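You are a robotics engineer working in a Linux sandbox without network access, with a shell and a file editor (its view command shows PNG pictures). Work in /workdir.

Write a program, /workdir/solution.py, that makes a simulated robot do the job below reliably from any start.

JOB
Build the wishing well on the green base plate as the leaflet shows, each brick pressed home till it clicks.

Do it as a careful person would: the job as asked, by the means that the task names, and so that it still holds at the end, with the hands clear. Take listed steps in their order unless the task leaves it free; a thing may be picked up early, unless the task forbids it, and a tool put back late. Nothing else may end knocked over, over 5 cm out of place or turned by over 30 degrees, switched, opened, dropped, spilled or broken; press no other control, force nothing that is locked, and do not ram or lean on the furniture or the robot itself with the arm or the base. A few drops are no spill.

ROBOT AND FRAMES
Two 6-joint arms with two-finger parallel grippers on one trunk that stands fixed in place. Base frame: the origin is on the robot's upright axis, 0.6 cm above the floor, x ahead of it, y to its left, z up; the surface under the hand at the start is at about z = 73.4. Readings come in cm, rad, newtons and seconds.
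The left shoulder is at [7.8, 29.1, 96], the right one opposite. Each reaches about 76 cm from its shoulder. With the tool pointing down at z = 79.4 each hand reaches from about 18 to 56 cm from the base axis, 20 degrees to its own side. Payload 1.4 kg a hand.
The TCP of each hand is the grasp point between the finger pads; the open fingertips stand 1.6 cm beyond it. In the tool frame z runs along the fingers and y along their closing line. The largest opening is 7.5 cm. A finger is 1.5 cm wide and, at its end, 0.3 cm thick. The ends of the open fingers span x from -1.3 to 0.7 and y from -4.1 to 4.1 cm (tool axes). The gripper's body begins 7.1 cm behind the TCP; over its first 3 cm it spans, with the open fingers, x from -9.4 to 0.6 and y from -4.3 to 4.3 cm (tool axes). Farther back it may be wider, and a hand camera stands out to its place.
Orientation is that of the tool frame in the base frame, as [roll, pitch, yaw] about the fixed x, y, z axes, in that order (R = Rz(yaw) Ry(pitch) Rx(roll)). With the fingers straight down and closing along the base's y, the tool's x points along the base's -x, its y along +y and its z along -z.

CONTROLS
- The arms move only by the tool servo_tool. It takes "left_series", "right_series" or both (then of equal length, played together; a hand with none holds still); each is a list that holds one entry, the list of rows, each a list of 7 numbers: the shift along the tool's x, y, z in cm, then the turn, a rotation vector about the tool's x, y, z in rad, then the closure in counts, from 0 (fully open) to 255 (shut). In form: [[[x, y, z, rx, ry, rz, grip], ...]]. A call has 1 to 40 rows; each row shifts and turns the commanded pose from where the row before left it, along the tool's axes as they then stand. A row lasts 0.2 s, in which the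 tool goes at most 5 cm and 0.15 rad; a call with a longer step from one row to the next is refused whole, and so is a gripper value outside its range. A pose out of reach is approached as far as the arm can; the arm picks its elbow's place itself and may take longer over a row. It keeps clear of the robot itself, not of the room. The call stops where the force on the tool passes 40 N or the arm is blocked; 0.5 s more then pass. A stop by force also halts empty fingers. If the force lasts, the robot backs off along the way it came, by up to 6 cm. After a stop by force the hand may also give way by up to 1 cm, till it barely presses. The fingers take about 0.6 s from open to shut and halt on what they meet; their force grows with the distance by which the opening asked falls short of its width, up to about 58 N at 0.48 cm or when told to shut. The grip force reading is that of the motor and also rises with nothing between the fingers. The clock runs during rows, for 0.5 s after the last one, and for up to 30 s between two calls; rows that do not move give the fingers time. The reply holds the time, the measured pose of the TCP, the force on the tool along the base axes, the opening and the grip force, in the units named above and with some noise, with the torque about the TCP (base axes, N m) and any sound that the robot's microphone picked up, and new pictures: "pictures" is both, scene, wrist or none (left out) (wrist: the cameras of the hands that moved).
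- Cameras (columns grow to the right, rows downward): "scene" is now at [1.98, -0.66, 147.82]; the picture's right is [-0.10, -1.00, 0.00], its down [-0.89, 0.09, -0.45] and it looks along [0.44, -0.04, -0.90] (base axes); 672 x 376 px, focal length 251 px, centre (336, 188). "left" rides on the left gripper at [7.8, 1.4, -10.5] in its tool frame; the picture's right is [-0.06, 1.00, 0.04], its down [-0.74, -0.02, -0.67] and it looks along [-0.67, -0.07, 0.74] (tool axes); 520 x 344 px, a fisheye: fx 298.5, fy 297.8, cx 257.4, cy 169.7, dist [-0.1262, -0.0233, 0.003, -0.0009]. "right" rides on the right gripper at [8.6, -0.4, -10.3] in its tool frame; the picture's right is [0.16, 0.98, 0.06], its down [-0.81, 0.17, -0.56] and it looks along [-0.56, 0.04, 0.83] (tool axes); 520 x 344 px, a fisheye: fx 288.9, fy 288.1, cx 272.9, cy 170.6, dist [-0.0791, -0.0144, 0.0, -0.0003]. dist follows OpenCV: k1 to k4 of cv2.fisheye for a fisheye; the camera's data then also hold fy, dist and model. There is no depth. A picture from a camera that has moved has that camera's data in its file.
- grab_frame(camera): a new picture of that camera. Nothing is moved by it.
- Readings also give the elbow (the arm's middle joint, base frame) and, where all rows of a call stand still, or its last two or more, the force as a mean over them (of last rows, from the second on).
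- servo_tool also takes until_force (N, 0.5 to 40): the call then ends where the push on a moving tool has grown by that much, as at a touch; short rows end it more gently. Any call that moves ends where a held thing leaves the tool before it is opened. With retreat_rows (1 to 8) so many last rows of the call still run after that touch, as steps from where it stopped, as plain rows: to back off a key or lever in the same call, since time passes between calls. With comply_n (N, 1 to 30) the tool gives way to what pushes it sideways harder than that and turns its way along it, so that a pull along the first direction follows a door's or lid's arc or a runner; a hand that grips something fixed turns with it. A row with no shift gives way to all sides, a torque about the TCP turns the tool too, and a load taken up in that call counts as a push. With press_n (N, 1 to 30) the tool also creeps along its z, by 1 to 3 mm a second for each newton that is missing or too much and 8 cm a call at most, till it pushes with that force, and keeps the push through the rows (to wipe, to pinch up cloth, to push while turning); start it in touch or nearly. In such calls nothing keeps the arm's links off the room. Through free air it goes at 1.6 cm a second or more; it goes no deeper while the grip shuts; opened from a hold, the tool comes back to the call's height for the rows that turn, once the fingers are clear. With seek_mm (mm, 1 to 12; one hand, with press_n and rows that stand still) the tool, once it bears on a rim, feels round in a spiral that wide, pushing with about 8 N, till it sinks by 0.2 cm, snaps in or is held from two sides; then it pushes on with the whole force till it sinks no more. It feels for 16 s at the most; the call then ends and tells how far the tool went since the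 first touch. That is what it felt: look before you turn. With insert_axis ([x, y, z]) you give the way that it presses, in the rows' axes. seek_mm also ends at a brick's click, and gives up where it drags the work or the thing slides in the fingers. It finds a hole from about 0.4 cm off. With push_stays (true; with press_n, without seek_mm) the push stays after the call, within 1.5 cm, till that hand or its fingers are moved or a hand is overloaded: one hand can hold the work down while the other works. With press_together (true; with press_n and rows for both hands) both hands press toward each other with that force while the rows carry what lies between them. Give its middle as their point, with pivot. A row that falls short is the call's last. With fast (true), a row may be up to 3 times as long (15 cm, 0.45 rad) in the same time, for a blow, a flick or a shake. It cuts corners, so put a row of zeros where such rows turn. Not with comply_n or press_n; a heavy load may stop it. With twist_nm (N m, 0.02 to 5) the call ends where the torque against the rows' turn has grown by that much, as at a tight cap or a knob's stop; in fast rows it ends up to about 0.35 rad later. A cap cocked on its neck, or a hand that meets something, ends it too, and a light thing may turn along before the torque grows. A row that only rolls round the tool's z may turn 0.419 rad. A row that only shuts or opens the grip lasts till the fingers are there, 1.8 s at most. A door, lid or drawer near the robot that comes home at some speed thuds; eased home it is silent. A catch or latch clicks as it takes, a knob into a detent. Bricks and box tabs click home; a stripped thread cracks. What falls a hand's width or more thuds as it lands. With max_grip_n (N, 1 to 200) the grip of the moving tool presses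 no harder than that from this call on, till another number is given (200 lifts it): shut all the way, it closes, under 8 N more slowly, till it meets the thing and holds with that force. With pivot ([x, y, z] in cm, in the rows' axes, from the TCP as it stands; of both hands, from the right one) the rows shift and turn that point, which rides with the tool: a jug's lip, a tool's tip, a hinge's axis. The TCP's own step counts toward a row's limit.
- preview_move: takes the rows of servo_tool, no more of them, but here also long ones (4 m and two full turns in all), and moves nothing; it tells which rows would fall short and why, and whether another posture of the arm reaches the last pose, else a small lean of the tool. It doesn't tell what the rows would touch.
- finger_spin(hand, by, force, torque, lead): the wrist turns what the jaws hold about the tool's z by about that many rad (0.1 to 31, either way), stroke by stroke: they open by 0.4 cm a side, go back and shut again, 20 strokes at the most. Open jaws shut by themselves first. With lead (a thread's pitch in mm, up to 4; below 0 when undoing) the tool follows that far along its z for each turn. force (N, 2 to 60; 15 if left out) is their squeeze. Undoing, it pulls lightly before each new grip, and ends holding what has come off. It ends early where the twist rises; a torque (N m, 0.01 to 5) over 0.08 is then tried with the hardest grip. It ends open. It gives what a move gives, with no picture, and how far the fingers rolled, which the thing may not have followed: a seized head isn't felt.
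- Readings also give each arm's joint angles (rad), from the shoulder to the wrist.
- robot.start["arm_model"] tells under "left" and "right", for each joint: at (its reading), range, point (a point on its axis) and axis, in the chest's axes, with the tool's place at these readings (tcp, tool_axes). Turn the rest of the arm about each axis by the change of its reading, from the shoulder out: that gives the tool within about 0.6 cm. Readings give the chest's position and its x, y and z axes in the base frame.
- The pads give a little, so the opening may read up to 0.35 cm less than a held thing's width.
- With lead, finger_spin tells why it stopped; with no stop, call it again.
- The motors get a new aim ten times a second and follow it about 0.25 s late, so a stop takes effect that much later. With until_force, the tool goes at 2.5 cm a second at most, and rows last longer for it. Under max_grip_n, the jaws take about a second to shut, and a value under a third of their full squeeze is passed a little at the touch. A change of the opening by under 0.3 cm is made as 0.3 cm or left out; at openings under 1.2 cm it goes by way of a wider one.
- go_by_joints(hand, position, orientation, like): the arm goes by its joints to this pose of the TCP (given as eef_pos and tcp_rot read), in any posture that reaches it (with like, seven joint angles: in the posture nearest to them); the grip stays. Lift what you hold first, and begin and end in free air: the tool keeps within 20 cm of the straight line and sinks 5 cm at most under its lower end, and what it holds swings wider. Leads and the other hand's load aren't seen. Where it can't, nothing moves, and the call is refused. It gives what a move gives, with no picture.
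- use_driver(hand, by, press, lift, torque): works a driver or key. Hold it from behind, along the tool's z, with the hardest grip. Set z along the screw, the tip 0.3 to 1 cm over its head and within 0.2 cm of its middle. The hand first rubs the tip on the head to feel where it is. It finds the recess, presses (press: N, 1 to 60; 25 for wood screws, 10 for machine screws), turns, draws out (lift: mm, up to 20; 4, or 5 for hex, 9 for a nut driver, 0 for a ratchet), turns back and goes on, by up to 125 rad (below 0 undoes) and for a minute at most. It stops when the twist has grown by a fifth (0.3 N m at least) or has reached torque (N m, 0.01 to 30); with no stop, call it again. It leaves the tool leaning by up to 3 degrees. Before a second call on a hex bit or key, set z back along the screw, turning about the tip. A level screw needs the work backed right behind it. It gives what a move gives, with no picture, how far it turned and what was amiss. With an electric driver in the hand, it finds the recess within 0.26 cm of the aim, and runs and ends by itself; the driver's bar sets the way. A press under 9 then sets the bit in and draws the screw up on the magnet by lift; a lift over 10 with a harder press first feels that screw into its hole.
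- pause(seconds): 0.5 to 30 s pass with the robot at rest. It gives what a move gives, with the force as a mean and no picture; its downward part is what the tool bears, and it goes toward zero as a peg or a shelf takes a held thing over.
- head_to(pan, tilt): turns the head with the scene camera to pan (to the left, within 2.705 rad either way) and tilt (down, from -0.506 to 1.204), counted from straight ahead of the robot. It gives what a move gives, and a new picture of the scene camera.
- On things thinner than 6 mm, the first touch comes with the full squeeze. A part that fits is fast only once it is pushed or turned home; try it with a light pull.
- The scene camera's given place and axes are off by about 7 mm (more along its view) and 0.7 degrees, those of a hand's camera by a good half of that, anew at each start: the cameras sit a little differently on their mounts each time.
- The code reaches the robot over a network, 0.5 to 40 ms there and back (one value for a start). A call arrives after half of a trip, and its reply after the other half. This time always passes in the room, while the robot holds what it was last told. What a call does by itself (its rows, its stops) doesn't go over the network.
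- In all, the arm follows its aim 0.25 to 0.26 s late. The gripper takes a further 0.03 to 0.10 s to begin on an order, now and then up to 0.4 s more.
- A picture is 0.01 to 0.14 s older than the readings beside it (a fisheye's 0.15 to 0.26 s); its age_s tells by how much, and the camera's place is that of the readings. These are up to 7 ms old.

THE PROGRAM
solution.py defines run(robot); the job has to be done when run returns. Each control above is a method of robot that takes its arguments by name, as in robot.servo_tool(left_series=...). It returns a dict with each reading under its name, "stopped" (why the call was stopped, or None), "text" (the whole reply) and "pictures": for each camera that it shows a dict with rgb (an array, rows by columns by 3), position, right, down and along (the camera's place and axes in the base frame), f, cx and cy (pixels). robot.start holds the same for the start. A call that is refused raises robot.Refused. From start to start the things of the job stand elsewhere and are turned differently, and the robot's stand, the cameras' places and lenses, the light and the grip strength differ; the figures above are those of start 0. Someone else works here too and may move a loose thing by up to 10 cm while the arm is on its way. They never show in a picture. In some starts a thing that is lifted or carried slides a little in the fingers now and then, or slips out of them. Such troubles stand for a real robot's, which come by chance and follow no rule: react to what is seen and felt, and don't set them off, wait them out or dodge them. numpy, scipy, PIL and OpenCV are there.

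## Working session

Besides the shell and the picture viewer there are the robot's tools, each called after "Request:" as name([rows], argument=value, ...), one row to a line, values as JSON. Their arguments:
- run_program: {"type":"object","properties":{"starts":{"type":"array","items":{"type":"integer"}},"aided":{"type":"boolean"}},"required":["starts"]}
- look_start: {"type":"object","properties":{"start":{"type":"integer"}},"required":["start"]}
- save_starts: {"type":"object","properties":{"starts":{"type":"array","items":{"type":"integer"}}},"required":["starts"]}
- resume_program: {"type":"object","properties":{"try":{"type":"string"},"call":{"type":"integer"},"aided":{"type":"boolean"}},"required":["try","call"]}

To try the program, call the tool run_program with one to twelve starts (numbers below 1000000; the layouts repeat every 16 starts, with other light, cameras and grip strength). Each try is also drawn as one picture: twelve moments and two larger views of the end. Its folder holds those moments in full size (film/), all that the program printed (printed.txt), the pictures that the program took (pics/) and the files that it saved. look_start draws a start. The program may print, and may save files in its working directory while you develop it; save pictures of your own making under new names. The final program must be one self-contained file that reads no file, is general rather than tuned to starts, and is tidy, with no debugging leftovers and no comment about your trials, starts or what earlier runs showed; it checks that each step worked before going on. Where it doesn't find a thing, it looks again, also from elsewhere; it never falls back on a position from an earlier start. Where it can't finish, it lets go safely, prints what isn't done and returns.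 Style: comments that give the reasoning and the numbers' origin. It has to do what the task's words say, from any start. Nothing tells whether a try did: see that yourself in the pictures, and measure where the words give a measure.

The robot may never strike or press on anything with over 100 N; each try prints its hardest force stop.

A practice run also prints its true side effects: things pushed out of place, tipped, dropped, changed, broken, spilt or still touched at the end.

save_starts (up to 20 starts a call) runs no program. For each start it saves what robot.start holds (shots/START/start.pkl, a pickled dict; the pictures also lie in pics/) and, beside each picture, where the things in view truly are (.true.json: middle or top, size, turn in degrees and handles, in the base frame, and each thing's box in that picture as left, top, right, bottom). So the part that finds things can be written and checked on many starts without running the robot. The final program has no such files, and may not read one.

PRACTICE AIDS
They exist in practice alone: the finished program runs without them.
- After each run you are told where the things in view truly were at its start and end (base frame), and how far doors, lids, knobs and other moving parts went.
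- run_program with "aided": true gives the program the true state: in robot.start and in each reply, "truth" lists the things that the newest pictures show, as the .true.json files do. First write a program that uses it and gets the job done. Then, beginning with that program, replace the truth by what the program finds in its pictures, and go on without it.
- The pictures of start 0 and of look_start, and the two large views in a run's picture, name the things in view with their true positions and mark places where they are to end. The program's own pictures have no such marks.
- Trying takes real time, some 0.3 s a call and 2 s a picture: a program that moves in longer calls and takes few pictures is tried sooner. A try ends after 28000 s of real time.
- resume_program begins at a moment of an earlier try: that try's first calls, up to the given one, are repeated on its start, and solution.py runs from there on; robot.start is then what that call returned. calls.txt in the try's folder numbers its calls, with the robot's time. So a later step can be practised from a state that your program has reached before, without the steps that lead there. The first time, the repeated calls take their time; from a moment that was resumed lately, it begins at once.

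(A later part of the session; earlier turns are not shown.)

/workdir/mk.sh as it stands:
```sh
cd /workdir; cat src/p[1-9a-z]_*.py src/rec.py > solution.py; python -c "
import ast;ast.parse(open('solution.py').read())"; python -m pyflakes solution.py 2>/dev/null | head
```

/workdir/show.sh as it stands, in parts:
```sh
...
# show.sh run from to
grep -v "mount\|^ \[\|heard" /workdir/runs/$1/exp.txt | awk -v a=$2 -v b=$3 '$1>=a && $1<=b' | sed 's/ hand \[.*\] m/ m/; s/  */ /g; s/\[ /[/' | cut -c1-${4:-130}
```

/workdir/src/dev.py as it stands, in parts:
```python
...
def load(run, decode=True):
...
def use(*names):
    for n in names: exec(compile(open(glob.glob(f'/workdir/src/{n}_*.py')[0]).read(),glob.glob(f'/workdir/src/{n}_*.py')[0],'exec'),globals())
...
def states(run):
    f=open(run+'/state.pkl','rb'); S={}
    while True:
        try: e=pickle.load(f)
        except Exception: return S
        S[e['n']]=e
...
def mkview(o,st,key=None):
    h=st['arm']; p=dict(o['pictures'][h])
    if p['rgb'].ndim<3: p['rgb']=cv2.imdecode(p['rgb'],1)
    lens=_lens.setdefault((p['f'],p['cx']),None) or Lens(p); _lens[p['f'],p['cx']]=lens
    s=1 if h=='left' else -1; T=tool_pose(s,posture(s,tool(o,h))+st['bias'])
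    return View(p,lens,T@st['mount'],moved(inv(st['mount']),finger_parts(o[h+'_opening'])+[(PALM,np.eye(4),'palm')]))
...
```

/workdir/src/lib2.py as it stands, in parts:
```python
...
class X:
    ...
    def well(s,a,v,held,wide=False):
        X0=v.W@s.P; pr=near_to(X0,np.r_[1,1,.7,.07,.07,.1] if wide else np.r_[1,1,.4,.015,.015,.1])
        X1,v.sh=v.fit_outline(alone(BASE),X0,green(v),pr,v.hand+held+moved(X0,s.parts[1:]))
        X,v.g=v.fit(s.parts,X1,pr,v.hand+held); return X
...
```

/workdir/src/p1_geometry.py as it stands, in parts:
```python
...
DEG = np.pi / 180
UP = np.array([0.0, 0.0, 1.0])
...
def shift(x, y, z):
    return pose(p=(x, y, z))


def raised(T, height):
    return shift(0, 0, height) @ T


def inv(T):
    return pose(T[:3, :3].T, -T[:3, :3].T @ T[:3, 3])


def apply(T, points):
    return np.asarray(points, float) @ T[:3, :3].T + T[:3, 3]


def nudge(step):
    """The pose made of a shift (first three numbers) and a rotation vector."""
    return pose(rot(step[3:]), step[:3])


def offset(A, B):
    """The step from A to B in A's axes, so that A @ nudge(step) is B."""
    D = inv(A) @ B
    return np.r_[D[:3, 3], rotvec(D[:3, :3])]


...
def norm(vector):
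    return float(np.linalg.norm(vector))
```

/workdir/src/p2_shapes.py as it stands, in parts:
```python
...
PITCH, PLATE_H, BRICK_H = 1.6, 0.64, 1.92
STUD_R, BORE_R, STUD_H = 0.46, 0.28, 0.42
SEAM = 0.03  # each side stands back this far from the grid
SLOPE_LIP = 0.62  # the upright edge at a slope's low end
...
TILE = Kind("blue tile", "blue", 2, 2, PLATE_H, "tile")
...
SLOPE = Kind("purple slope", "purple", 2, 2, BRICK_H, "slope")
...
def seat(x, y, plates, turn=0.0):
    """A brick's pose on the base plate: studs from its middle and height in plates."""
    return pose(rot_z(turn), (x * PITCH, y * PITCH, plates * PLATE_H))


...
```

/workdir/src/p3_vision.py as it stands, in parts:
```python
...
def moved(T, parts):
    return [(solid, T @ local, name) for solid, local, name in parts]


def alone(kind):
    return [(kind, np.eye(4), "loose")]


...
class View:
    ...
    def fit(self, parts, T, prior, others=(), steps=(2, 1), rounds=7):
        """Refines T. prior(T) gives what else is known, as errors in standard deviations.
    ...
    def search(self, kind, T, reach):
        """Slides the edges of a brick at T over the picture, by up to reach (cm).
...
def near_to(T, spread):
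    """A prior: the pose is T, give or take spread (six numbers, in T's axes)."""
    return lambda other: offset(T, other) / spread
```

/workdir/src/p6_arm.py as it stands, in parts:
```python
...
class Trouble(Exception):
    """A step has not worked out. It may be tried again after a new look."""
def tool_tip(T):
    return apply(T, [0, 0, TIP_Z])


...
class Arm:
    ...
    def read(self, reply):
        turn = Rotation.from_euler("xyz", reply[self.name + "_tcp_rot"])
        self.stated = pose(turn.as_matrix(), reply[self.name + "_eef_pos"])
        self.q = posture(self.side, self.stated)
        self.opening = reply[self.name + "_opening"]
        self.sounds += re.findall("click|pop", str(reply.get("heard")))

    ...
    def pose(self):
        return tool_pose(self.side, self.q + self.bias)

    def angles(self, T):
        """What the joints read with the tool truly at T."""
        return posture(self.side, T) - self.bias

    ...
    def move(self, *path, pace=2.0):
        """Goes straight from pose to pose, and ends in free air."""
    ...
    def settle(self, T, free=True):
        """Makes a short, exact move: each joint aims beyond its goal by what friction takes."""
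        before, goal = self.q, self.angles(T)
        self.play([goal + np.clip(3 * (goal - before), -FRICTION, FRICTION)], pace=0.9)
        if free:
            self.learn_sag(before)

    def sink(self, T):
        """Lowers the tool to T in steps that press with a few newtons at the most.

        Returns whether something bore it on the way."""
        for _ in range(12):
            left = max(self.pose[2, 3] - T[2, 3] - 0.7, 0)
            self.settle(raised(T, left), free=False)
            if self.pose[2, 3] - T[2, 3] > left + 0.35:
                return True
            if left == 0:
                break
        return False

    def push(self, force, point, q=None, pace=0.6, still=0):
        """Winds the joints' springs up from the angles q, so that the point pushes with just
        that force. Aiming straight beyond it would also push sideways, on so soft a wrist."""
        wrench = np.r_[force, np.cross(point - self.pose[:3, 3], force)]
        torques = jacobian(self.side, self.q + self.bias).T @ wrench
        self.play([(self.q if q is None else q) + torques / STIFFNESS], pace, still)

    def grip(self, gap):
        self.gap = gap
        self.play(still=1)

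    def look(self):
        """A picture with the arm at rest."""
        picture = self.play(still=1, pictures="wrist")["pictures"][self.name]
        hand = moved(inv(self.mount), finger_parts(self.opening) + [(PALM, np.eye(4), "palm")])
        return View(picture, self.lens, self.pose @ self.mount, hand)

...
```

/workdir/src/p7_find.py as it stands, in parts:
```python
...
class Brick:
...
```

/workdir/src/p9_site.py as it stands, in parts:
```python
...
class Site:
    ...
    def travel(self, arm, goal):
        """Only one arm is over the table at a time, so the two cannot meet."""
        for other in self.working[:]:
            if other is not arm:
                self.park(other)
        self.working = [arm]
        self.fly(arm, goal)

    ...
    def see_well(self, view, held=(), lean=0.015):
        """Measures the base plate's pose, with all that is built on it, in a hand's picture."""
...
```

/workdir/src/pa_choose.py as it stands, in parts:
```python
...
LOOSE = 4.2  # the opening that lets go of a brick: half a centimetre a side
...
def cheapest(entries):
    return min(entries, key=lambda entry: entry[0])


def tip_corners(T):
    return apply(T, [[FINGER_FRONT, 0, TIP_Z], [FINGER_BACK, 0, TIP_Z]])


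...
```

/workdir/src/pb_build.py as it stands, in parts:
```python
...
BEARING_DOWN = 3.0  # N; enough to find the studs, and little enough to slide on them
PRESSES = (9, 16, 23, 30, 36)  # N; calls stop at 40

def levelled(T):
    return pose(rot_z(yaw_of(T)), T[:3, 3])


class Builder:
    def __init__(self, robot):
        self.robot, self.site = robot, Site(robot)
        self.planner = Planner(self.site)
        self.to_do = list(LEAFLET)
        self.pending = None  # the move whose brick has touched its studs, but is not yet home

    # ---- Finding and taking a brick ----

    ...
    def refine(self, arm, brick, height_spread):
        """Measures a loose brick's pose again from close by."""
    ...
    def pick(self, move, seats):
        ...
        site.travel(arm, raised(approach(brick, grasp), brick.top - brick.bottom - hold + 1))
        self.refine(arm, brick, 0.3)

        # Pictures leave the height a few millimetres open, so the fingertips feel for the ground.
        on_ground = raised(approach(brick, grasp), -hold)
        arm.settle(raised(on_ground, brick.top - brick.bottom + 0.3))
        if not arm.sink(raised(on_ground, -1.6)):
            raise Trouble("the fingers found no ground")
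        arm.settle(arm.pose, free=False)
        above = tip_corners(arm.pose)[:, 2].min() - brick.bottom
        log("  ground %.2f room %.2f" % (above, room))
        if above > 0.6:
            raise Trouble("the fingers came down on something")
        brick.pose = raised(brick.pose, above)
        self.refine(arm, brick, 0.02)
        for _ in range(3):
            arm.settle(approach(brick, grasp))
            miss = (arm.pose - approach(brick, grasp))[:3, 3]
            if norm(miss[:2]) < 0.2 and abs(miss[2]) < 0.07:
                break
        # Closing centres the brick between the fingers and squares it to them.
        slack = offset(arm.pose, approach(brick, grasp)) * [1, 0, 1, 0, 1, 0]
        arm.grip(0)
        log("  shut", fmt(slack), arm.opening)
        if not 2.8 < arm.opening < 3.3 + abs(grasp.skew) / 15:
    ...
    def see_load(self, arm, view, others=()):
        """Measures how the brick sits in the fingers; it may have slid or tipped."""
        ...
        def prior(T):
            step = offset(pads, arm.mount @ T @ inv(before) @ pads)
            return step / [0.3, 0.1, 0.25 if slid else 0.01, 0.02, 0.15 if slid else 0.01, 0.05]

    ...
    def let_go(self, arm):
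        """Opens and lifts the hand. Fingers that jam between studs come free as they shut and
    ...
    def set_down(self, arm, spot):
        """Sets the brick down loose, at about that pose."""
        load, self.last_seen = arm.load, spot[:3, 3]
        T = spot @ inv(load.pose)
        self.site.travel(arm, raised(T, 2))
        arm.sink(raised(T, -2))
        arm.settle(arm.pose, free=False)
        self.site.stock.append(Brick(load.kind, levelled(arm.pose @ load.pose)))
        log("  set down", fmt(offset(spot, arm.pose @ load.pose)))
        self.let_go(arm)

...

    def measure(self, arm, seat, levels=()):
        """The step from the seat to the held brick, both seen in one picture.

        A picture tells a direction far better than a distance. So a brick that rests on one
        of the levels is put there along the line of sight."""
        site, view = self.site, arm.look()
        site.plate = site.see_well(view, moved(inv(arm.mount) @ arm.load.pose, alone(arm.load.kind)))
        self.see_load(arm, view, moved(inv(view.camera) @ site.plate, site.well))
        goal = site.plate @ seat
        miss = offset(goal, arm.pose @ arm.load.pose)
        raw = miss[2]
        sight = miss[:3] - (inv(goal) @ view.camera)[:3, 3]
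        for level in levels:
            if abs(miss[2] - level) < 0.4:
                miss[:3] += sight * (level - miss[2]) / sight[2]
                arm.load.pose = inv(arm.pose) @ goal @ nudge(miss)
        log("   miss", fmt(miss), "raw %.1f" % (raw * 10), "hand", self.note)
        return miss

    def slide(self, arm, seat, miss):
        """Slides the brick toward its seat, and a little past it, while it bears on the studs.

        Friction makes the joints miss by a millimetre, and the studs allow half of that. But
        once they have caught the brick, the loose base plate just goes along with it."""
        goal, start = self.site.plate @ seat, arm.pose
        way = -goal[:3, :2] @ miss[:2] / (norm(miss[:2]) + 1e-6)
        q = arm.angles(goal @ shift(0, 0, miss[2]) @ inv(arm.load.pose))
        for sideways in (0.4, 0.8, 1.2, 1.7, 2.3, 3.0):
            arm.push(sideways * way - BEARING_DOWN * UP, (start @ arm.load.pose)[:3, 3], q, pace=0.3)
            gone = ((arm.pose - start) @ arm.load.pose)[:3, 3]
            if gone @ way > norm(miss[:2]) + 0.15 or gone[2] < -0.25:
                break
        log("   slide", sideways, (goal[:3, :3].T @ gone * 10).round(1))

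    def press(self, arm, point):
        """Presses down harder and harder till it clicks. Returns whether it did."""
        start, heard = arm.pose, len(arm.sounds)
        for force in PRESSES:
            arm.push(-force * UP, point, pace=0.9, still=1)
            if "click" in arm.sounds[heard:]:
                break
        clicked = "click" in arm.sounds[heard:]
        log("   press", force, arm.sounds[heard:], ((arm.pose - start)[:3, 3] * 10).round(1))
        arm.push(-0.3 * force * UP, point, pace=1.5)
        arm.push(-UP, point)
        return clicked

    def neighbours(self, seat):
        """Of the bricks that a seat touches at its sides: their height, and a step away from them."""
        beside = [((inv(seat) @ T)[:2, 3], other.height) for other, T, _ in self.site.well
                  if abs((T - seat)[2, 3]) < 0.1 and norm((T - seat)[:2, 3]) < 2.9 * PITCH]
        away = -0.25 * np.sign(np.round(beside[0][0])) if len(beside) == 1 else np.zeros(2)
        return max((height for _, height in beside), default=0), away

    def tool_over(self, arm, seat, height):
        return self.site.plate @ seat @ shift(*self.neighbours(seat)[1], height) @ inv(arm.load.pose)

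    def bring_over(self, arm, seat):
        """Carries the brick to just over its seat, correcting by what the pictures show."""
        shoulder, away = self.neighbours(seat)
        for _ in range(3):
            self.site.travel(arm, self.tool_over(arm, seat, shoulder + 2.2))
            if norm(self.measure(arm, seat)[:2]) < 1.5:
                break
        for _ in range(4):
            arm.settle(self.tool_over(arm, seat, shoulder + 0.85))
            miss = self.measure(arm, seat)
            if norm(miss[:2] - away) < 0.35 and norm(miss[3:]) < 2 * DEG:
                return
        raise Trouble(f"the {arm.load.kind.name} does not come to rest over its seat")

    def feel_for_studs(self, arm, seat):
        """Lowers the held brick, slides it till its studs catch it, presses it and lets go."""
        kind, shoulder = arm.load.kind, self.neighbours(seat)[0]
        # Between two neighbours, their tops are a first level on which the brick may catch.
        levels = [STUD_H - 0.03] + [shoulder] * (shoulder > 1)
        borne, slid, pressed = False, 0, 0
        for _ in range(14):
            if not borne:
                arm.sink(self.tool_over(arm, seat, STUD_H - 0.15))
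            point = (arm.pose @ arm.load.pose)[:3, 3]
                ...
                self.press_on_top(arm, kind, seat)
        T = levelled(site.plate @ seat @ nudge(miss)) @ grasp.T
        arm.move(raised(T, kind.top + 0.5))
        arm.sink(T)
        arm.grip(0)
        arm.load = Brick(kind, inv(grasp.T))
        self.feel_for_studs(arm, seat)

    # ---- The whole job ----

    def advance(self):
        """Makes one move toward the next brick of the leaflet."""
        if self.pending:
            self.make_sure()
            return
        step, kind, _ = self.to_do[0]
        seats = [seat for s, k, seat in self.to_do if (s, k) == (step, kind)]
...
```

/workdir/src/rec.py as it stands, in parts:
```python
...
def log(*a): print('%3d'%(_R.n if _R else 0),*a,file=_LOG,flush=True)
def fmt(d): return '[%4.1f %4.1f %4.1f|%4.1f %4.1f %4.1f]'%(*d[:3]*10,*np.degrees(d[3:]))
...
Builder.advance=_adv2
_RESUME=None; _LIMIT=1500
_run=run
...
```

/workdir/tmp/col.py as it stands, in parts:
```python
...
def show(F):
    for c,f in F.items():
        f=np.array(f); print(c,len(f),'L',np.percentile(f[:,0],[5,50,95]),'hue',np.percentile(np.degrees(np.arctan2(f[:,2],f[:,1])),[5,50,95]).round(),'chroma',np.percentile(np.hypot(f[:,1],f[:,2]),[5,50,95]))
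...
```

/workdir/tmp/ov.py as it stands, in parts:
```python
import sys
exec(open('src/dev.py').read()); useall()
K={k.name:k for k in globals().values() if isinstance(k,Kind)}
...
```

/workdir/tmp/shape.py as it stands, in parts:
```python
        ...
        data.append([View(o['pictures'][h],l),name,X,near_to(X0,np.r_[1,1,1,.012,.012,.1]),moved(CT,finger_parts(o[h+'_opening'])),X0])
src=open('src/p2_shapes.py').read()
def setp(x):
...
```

View /workdir/tmp/m.png

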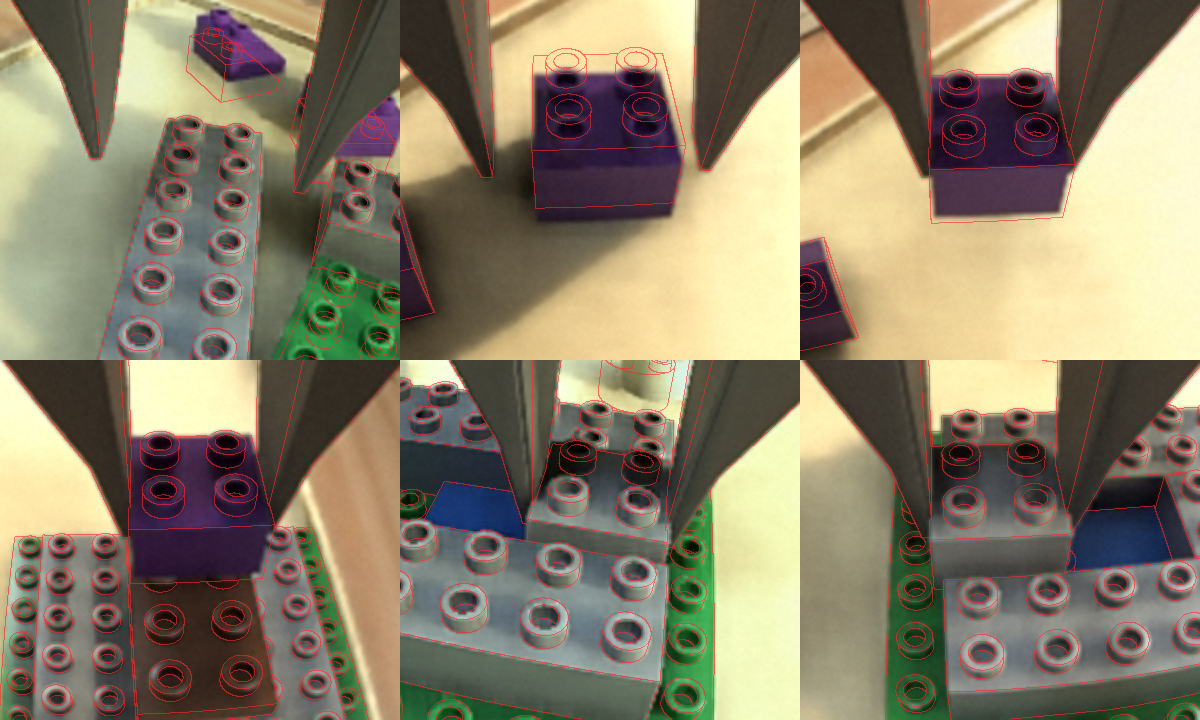

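```bash
cd /workdir; export OMP_NUM_THREADS=1 OPENBLAS_NUM_THREADS=1; cat > tmp/seam.py <<'E'
import sys,re
exec(open('src/dev.py').read())
items=[]
for run in sorted(glob.glob('runs/020*')):
    L={e[0]:e for e in load(run,False)}; S=states(run); keys=sorted(S)
    for l in open(run+'/exp.txt'):
        if 'check' in l and l.strip().endswith("'click']"):
            n=int(l.split()[0])
            if n!=keys[-1]:
                nx=S[keys[keys.index(n)+1]]
                if len(nx['well'])>len(S[n]['well']): items.append((L[n][3],S[n],nx))
src=open('src/p2_shapes.py').read()
for a,b in [('SEAM = 0.03','SEAM = 0.03'),('SEAM = 0.03','SEAM = 0.01'),('SEAM = 0.03','SEAM = 0.0'),('SEAM = 0.03','SEAM = 0.01;STUD_R=.48'),('SEAM = 0.03','SEAM = 0.01;STUD_H=.45')]:
    use('p1'); exec(src.replace(a,b)); use('p3','p4','p5','p6')
    K={k.name:k for k in globals().values() if isinstance(k,Kind)}
    R={}; G=0
    for o,st,nx in items:
        v=mkview(o,st); well=[(K[k],T,i) for i,(k,T) in enumerate(nx['well'])]
        P=inv(v.camera)@nx['plate']; kind,se,_=well[-1]
        P,g=v.fit(well[:-1],P,near_to(P,[1,1,1,.015,.015,.1]),v.hand+moved(P,well[-1:]),steps=(1,))
        T,g2=v.fit(alone(kind),P@se,near_to(P@se,[1,1,1,.005,.005,.005]),v.hand+moved(P,well[:-1]),steps=(1,))
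        R.setdefault(kind.name[:8],[]).append(offset(P@se,T)[2]*10); G+=g+g2
    print(b,'%.0f'%G,{k:np.round(x,1).tolist() for k,x in R.items()})
E
python tmp/seam.py
```

```text
SEAM = 0.03 10531 {'blue til': [1.6, 1.7, 2.1, 1.5], 'grey 2x6': [1.1, 1.5, 0.2, 1.3], 'grey 2x2': [1.5, 3.2, 2.0, 1.7], 'white ro': [1.0, 1.4, 1.0, 2.2], 'pink rou': [-0.1, 1.0], 'brown 2x': [0.4], 'purple 2': [-0.4]}
SEAM = 0.01 10543 {'blue til': [0.2, 0.3, 0.9, 0.4], 'grey 2x6': [0.7, 0.6, -0.1, 0.3], 'grey 2x2': [0.7, 1.9, 0.9, 0.7], 'white ro': [0.4, 0.5, -0.0, 1.0], 'pink rou': [-0.3, 0.2], 'brown 2x': [-0.1], 'purple 2': [-1.1]}
SEAM = 0.0 10467 {'blue til': [-0.4, -0.3, 0.1, -0.2], 'grey 2x6': [0.4, 0.2, -0.2, -0.1], 'grey 2x2': [0.3, 1.3, 0.5, 0.3], 'white ro': [0.3, -0.0, -0.2, 0.6], 'pink rou': [-0.3, -0.1], 'brown 2x': [-0.3], 'purple 2': [-1.8]}
SEAM = 0.01;STUD_R=.48 10520 {'blue til': [0.2, 0.3, 0.8, 0.3], 'grey 2x6': [0.9, 0.5, -0.1, 0.3], 'grey 2x2': [0.8, 1.9, 0.8, 0.6], 'white ro': [0.3, 0.4, 0.2, 0.8], 'pink rou': [-0.7, 0.3], 'brown 2x': [-0.1], 'purple 2': [-1.1]}
SEAM = 0.01;STUD_H=.45 10527 {'blue til': [0.3, 0.4, 0.9, 0.5], 'grey 2x6': [0.6, 0.6, -0.2, 0.2], 'grey 2x2': [0.8, 2.0, 1.0, 0.8], 'white ro': [0.3, 0.5, 0.2, 1.0], 'pink rou': [-0.5, 0.2], 'brown 2x': [-0.1], 'purple 2': [-1.3]}
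```

```bash
cd /workdir; python - <<'E'
s=open('src/p2_shapes.py').read()
s=s.replace("SEAM = 0.03","SEAM = 0.008")
open('src/p2_shapes.py','w').write(s)

s=open('src/p6_arm.py').read()
s=s.replace('''        self.sounds += re''','''        self.support = reply[self.name + "_contact_force"][2]
        self.sounds += re''')
a=s.index("    def sink(self"); b=s.index("    def push(self")
s=s[:a]+'''    def sink(self, T):
        """Lowers the tool to T in steps that press with a few newtons at the most.

        Returns whether something bore it on the way. Friction alone can hold the arm back or
        show as a force, so it takes both signs together."""
        step = 0.7
        for _ in range(14):
            before = self.pose[2, 3] - T[2, 3]
            self.settle(raised(T, max(before - step, 0.7 - step)), free=False)
            left = self.pose[2, 3] - T[2, 3]
            if left < 0.2:
                break
            if before - left < min(step, before) - 0.3 or before - left < 0.1:
                if self.support > 2.4 or step > 1.4:
                    return True
                step += 0.3
        return False

'''+s[b:]
open('src/p6_arm.py','w').write(s)

s=open('src/pb_build.py').read()
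s=s.replace("PRESSES = (9, 16, 23, 30, 36)  # N; calls stop at 40","""# Pressing forces (N). The arm bends under load and cocks a brick that it holds, so the hardest
# presses are left to the fingertips, under which the brick is free to lie flat. Calls stop at 40.
PRESSES_HELD, PRESSES_FREE = (9, 16, 23), (13, 25, 37)""")
s=s.replace('''        arm.settle(arm.pose, free=False)
        above = tip_corners(arm.pose)[:, 2].min() - brick.bottom
        log("  ground %.2f room %.2f" % (above, room))
        if above > 0.6:
            raise Trouble("the fingers came down on something")
        brick.pose = raised(brick.pose, above)
        self.refine(arm, brick, 0.02)
''','''        above = tip_corners(arm.pose)[:, 2].min() - brick.bottom
        log("  ground %.2f room %.2f F %.1f" % (above, room, arm.support))
        if above > 0.65:
            raise Trouble("the fingers came down on something")
        brick.pose = raised(brick.pose, above)
        self.refine(arm, brick, 0.02)
        brick.pose = raised(brick.pose, 0.07)  # what the arm bends under that touch
''')
s=s.replace("return step / [0.3, 0.1, 0.25 if slid else 0.01, 0.02, 0.15 if slid else 0.01, 0.05]","return step / [0.3, 0.1, 0.4 if slid else 0.12, 0.02, 0.15 if slid else 0.015, 0.05]")
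s=s.replace('''        arm.sink(raised(T, -2))
        arm.settle(arm.pose, free=False)
''','''        arm.sink(raised(T, -2))
        arm.push(-0.5 * UP, tool_tip(arm.pose))
''')
a=s.index("    def measure(self"); b=s.index("    def slide(self")
s=s[:a]+'''    def neighbours(self, seat):
        """(direction, height) of the bricks that a seat touches at its sides."""
        return [(np.sign(np.round((inv(seat) @ T)[:2, 3])), other.height)
                for other, T, _ in self.site.well
                if abs((T - seat)[2, 3]) < 0.1 and norm((T - seat)[:2, 3]) < 2.9 * PITCH]

    def measure(self, arm, seat):
        """The step from the seat to the held brick, both seen in one picture, and the line of
        sight to it, scaled to a height of 1."""
        site, view = self.site, arm.look()
        site.plate = site.see_well(view, moved(inv(arm.mount) @ arm.load.pose, alone(arm.load.kind)))
        self.see_load(arm, view, moved(inv(view.camera) @ site.plate, site.well))
        miss = offset(site.plate @ seat, arm.pose @ arm.load.pose)
        sight = miss[:3] - (inv(site.plate @ seat) @ view.camera)[:3, 3]
        log("   miss", fmt(miss), "hand", self.note)
        return miss, sight / sight[2]

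    def at_rest(self, seat, place, sight, lowest):
        """Where a brick most likely is that something bears over its seat.

        A picture tells a direction to half a millimetre and a distance three times worse. So
        the brick is put where on the line of sight it can rest: caught by the studs (down to
        the lowest height), on top of them, on a neighbour, or stuck between two."""
        beside, options = self.neighbours(seat), [(6, place)]
        for level in [*np.linspace(STUD_H, lowest, 5), *(height for _, height in beside)]:
            spot = place + sight * (level - place[2])
            faults = [max(spot[:2] @ way, 0) for way, height in beside if height > level]
            faults.append(min((max(-spot[:2] @ way, 0) for way, height in beside if height == level),
                              default=norm(spot[:2]) if level < STUD_H else 0.08))
            options.append((((level - place[2]) / 0.15) ** 2 + (norm(faults) / 0.05) ** 2, spot))
        return cheapest(options)[1]

'''+s[b:]
a=s.index("    def slide(self"); b=s.index("    # ---- The whole job")
s=s[:a]+'''    def slide(self, arm, seat, miss):
        """Slides the brick toward its seat, and a little past it, while it bears on the studs.

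        Friction makes the joints miss by a millimetre, and the studs allow half of that. But
        once they have caught the brick, the loose base plate just goes along with it."""
        goal, start = self.site.plate @ seat, arm.pose
        way = -goal[:3, :2] @ miss[:2] / (norm(miss[:2]) + 1e-6)
        q = arm.angles(goal @ shift(0, 0, miss[2]) @ inv(goal @ nudge(miss)) @ start)
        for sideways in (0.4, 0.8, 1.2, 1.7, 2.3):
            arm.push(sideways * way - BEARING_DOWN * UP, (start @ arm.load.pose)[:3, 3], q, pace=0.3)
            gone = ((arm.pose - start) @ arm.load.pose)[:3, 3]
            if gone @ way > norm(miss[:2]) + 0.12 or gone[2] < -0.25:
                break
        log("   slide", sideways, (goal[:3, :3].T @ gone * 10).round(1))

    def press(self, arm, point, forces):
        """Presses down harder and harder till it clicks, and eases off again."""
        start, heard = arm.pose, len(arm.sounds)
        for force in forces:
            arm.push(-force * UP, point, pace=1.2, still=1)
            if clicked(arm):
                break
        log("   press", force, arm.sounds[heard:], ((arm.pose - start)[:3, 3] * 10).round(1))
        arm.push(-0.3 * force * UP, point, pace=2.5)
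        arm.push(-UP, point, pace=1.5)

    def tool_over(self, arm, seat, height):
        """The tool's pose with its brick over the seat, a little away from the neighbours."""
        away = -0.22 * sum((way for way, _ in self.neighbours(seat)), np.zeros(2))
        return self.site.plate @ seat @ shift(*away, height) @ inv(arm.load.pose)

    def bring_over(self, arm, seat):
        """Carries the brick to just over its seat, correcting by what the pictures show."""
        shoulder = max((height for _, height in self.neighbours(seat)), default=0)
        for _ in range(3):
            self.site.travel(arm, self.tool_over(arm, seat, shoulder + 2.2))
            if norm(self.measure(arm, seat)[0][:2]) < 1.5:
                break
        for _ in range(5):
            arm.settle(self.tool_over(arm, seat, shoulder + 0.85))
            self.measure(arm, seat)
            left = offset(self.tool_over(arm, seat, 0) @ arm.load.pose, arm.pose @ arm.load.pose)
            if norm(left[:2]) < 0.35 and norm(left[3:]) < 2.5 * DEG:
                return
        raise Trouble(f"the {arm.load.kind.name} does not come to rest over its seat")

    def feel_for_studs(self, arm, seat):
        """Lowers the held brick, slides it till its studs catch it, presses it and lets go."""
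        kind, slid, height = arm.load.kind, False, np.inf
        for _ in range(8):
            if height > STUD_H + 0.01:
                arm.sink(self.tool_over(arm, seat, 0))
            point = (arm.pose @ arm.load.pose)[:3, 3]
            arm.push(-BEARING_DOWN * UP, point)
            miss, sight = self.measure(arm, seat)
            miss[:3] = self.at_rest(seat, miss[:3], sight, 0.26 if slid else 0.35)
            log("    rests", (miss[:3] * 10).round(1))
            height, twist = miss[2], abs(miss[5]) * kind.half[0]
            if clicked(arm) or (height < STUD_H - 0.01 and norm(miss[:2]) < 0.15 and twist < 0.1):
                if kind is not TILE:  # it is so low that the fingers would jam between the studs
                    self.press(arm, point, PRESSES_HELD)
                break
            if norm(miss[:2]) > 0.6 or norm(miss[3:5]) > 6 * DEG:
                arm.move(raised(arm.pose, 1), self.tool_over(arm, seat, height + 0.8))
                self.measure(arm, seat)
                height = np.inf
            else:
                self.slide(arm, seat, miss)
                slid = True
        self.let_go(arm)

    def see_seat(self, arm, kind, seat):
        """The step from a seat to the brick that stands on it. None if there is none."""
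        site, view = self.site, arm.look()
        site.plate = site.see_well(view, moved(inv(view.camera) @ site.plate @ seat, alone(kind)))
        plate = inv(view.camera) @ site.plate
        others = view.hand + moved(plate, site.well)
        match, T = view.search(kind, plate @ seat @ shift(0, 0, 0.15), 0.6)
        T, _ = view.fit(alone(kind), T, near_to(plate @ seat, [0.2, 0.2, 0.3, 0.05, 0.05, 0.05]), others)
        miss = offset(plate @ seat, T)
        sight = miss[:3] - inv(plate @ seat)[:3, 3]
        raw = miss[2]
        miss[:3] = self.at_rest(seat, miss[:3], sight / sight[2], 0)
        log("   check", fmt(miss), "rawz %.1f" % (raw * 10), "m%.2f" % match, arm.sounds)
        return miss if match > 0.25 and norm(miss[:2]) < 0.6 else None

    def press_on_top(self, arm, point):
        """Presses on a point with the lower corner of the shut fingertips."""
        corners = tip_corners(arm.pose)
        share = np.clip(0.5 + (corners[0, 2] - corners[1, 2]) / 0.25, 0.1, 0.9)
        T = shift(*point - (1 - share) * corners[0] - share * corners[1]) @ arm.pose
        if arm.gap:
            arm.grip(0)
        arm.move(raised(T, 1.2))
        arm.sink(raised(T, -1.2))
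        self.press(arm, apply(arm.pose @ inv(T), point), PRESSES_FREE)
        arm.move(raised(arm.pose, 2.5))

    def make_sure(self):
        """The pending brick has to look home, and to have clicked more often than popped.

        Till then it is pressed from above where it stands highest. A long one takes more force
        than the arm may give, so it goes down end by end. One that will not sink is seated anew."""
        site, (_, brick, grasp, seat, _) = self.site, self.pending
        arm, kind = grasp.arm, brick.kind
        rounds = 6 if kind.half[0] > 2 else 4
        for count in range(rounds + 1):
            above = raised(site.plate @ seat @ grasp.T, 4.5)
            if norm((arm.pose - above)[:3, 3]) > 2.5:
                site.travel(arm, above)
            miss = self.see_seat(arm, kind, seat)
            if miss is None:
                self.pending = None
                raise Trouble(f"the {kind.name} is not on its seat")
            if clicked(arm) and norm(miss[:2]) < 0.2 and miss[2] < 0.2:
                site.well.append((kind, seat, len(site.well)))
                self.to_do = [entry for entry in self.to_do if norm((entry[2] - seat)[:3, 3]) > 0.1]
                self.pending = None
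                return
            if norm(miss[:2]) > 0.15 or miss[2] > (0.5 if count < rounds / 2 else 0.25):
                break
            if count == rounds:
                raise Trouble(f"the {kind.name} does not click")
            spot = np.clip(np.array([-miss[4], miss[3]]) / (3 * DEG), -0.55, 0.55)
            if kind.half[0] > 2:
                spot[0] = 3.0 * (-1) ** count
            elif kind is SLOPE:
                spot[0] = -0.45
            self.press_on_top(arm, apply(site.plate @ seat, [*spot, miss[2] + kind.top]))
        log("  REGRASP")
        T, arm.gap = levelled(site.plate @ seat @ nudge(miss)) @ grasp.T, LOOSE
        arm.move(raised(T, kind.top + 0.5))
        arm.sink(T)
        arm.grip(0)
        arm.load = Brick(kind, inv(grasp.T))
        self.feel_for_studs(arm, seat)

'''+s[b:]
s=s.replace('''class Builder:''','''def clicked(arm):
    """A brick clicks as it goes home, and pops if it comes loose again."""
    return arm.sounds.count("click") > arm.sounds.count("pop")


class Builder:''')
s=s.replace('''        return [(np.sign(np.round((inv(seat) @ T)[:2, 3])), other.height)
                for other, T, _ in self.site.well
                if abs((T - seat)[2, 3]) < 0.1 and norm((T - seat)[:2, 3]) < 2.9 * PITCH]
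''','''        beside = []
        for other, T, _ in self.site.well:
            if abs((T - seat)[2, 3]) < 0.1 and norm((T - seat)[:2, 3]) < 2.9 * PITCH:
                corners = apply(inv(seat) @ T, other.corners)[:, :2]
                beside.append((np.sign(corners).mean(0), other.height))
        return beside
''')
s=s.replace("for level in [*np.linspace(STUD_H, lowest, 5),","for level in [*np.arange(STUD_H, lowest - 0.02, -0.03),")
open('src/pb_build.py','w').write(s)
E
sh mk.sh; sed -i 's/_LIMIT=1500/_LIMIT=1300/' src/rec.py; sh mk.sh
```

```text
(no output)
```

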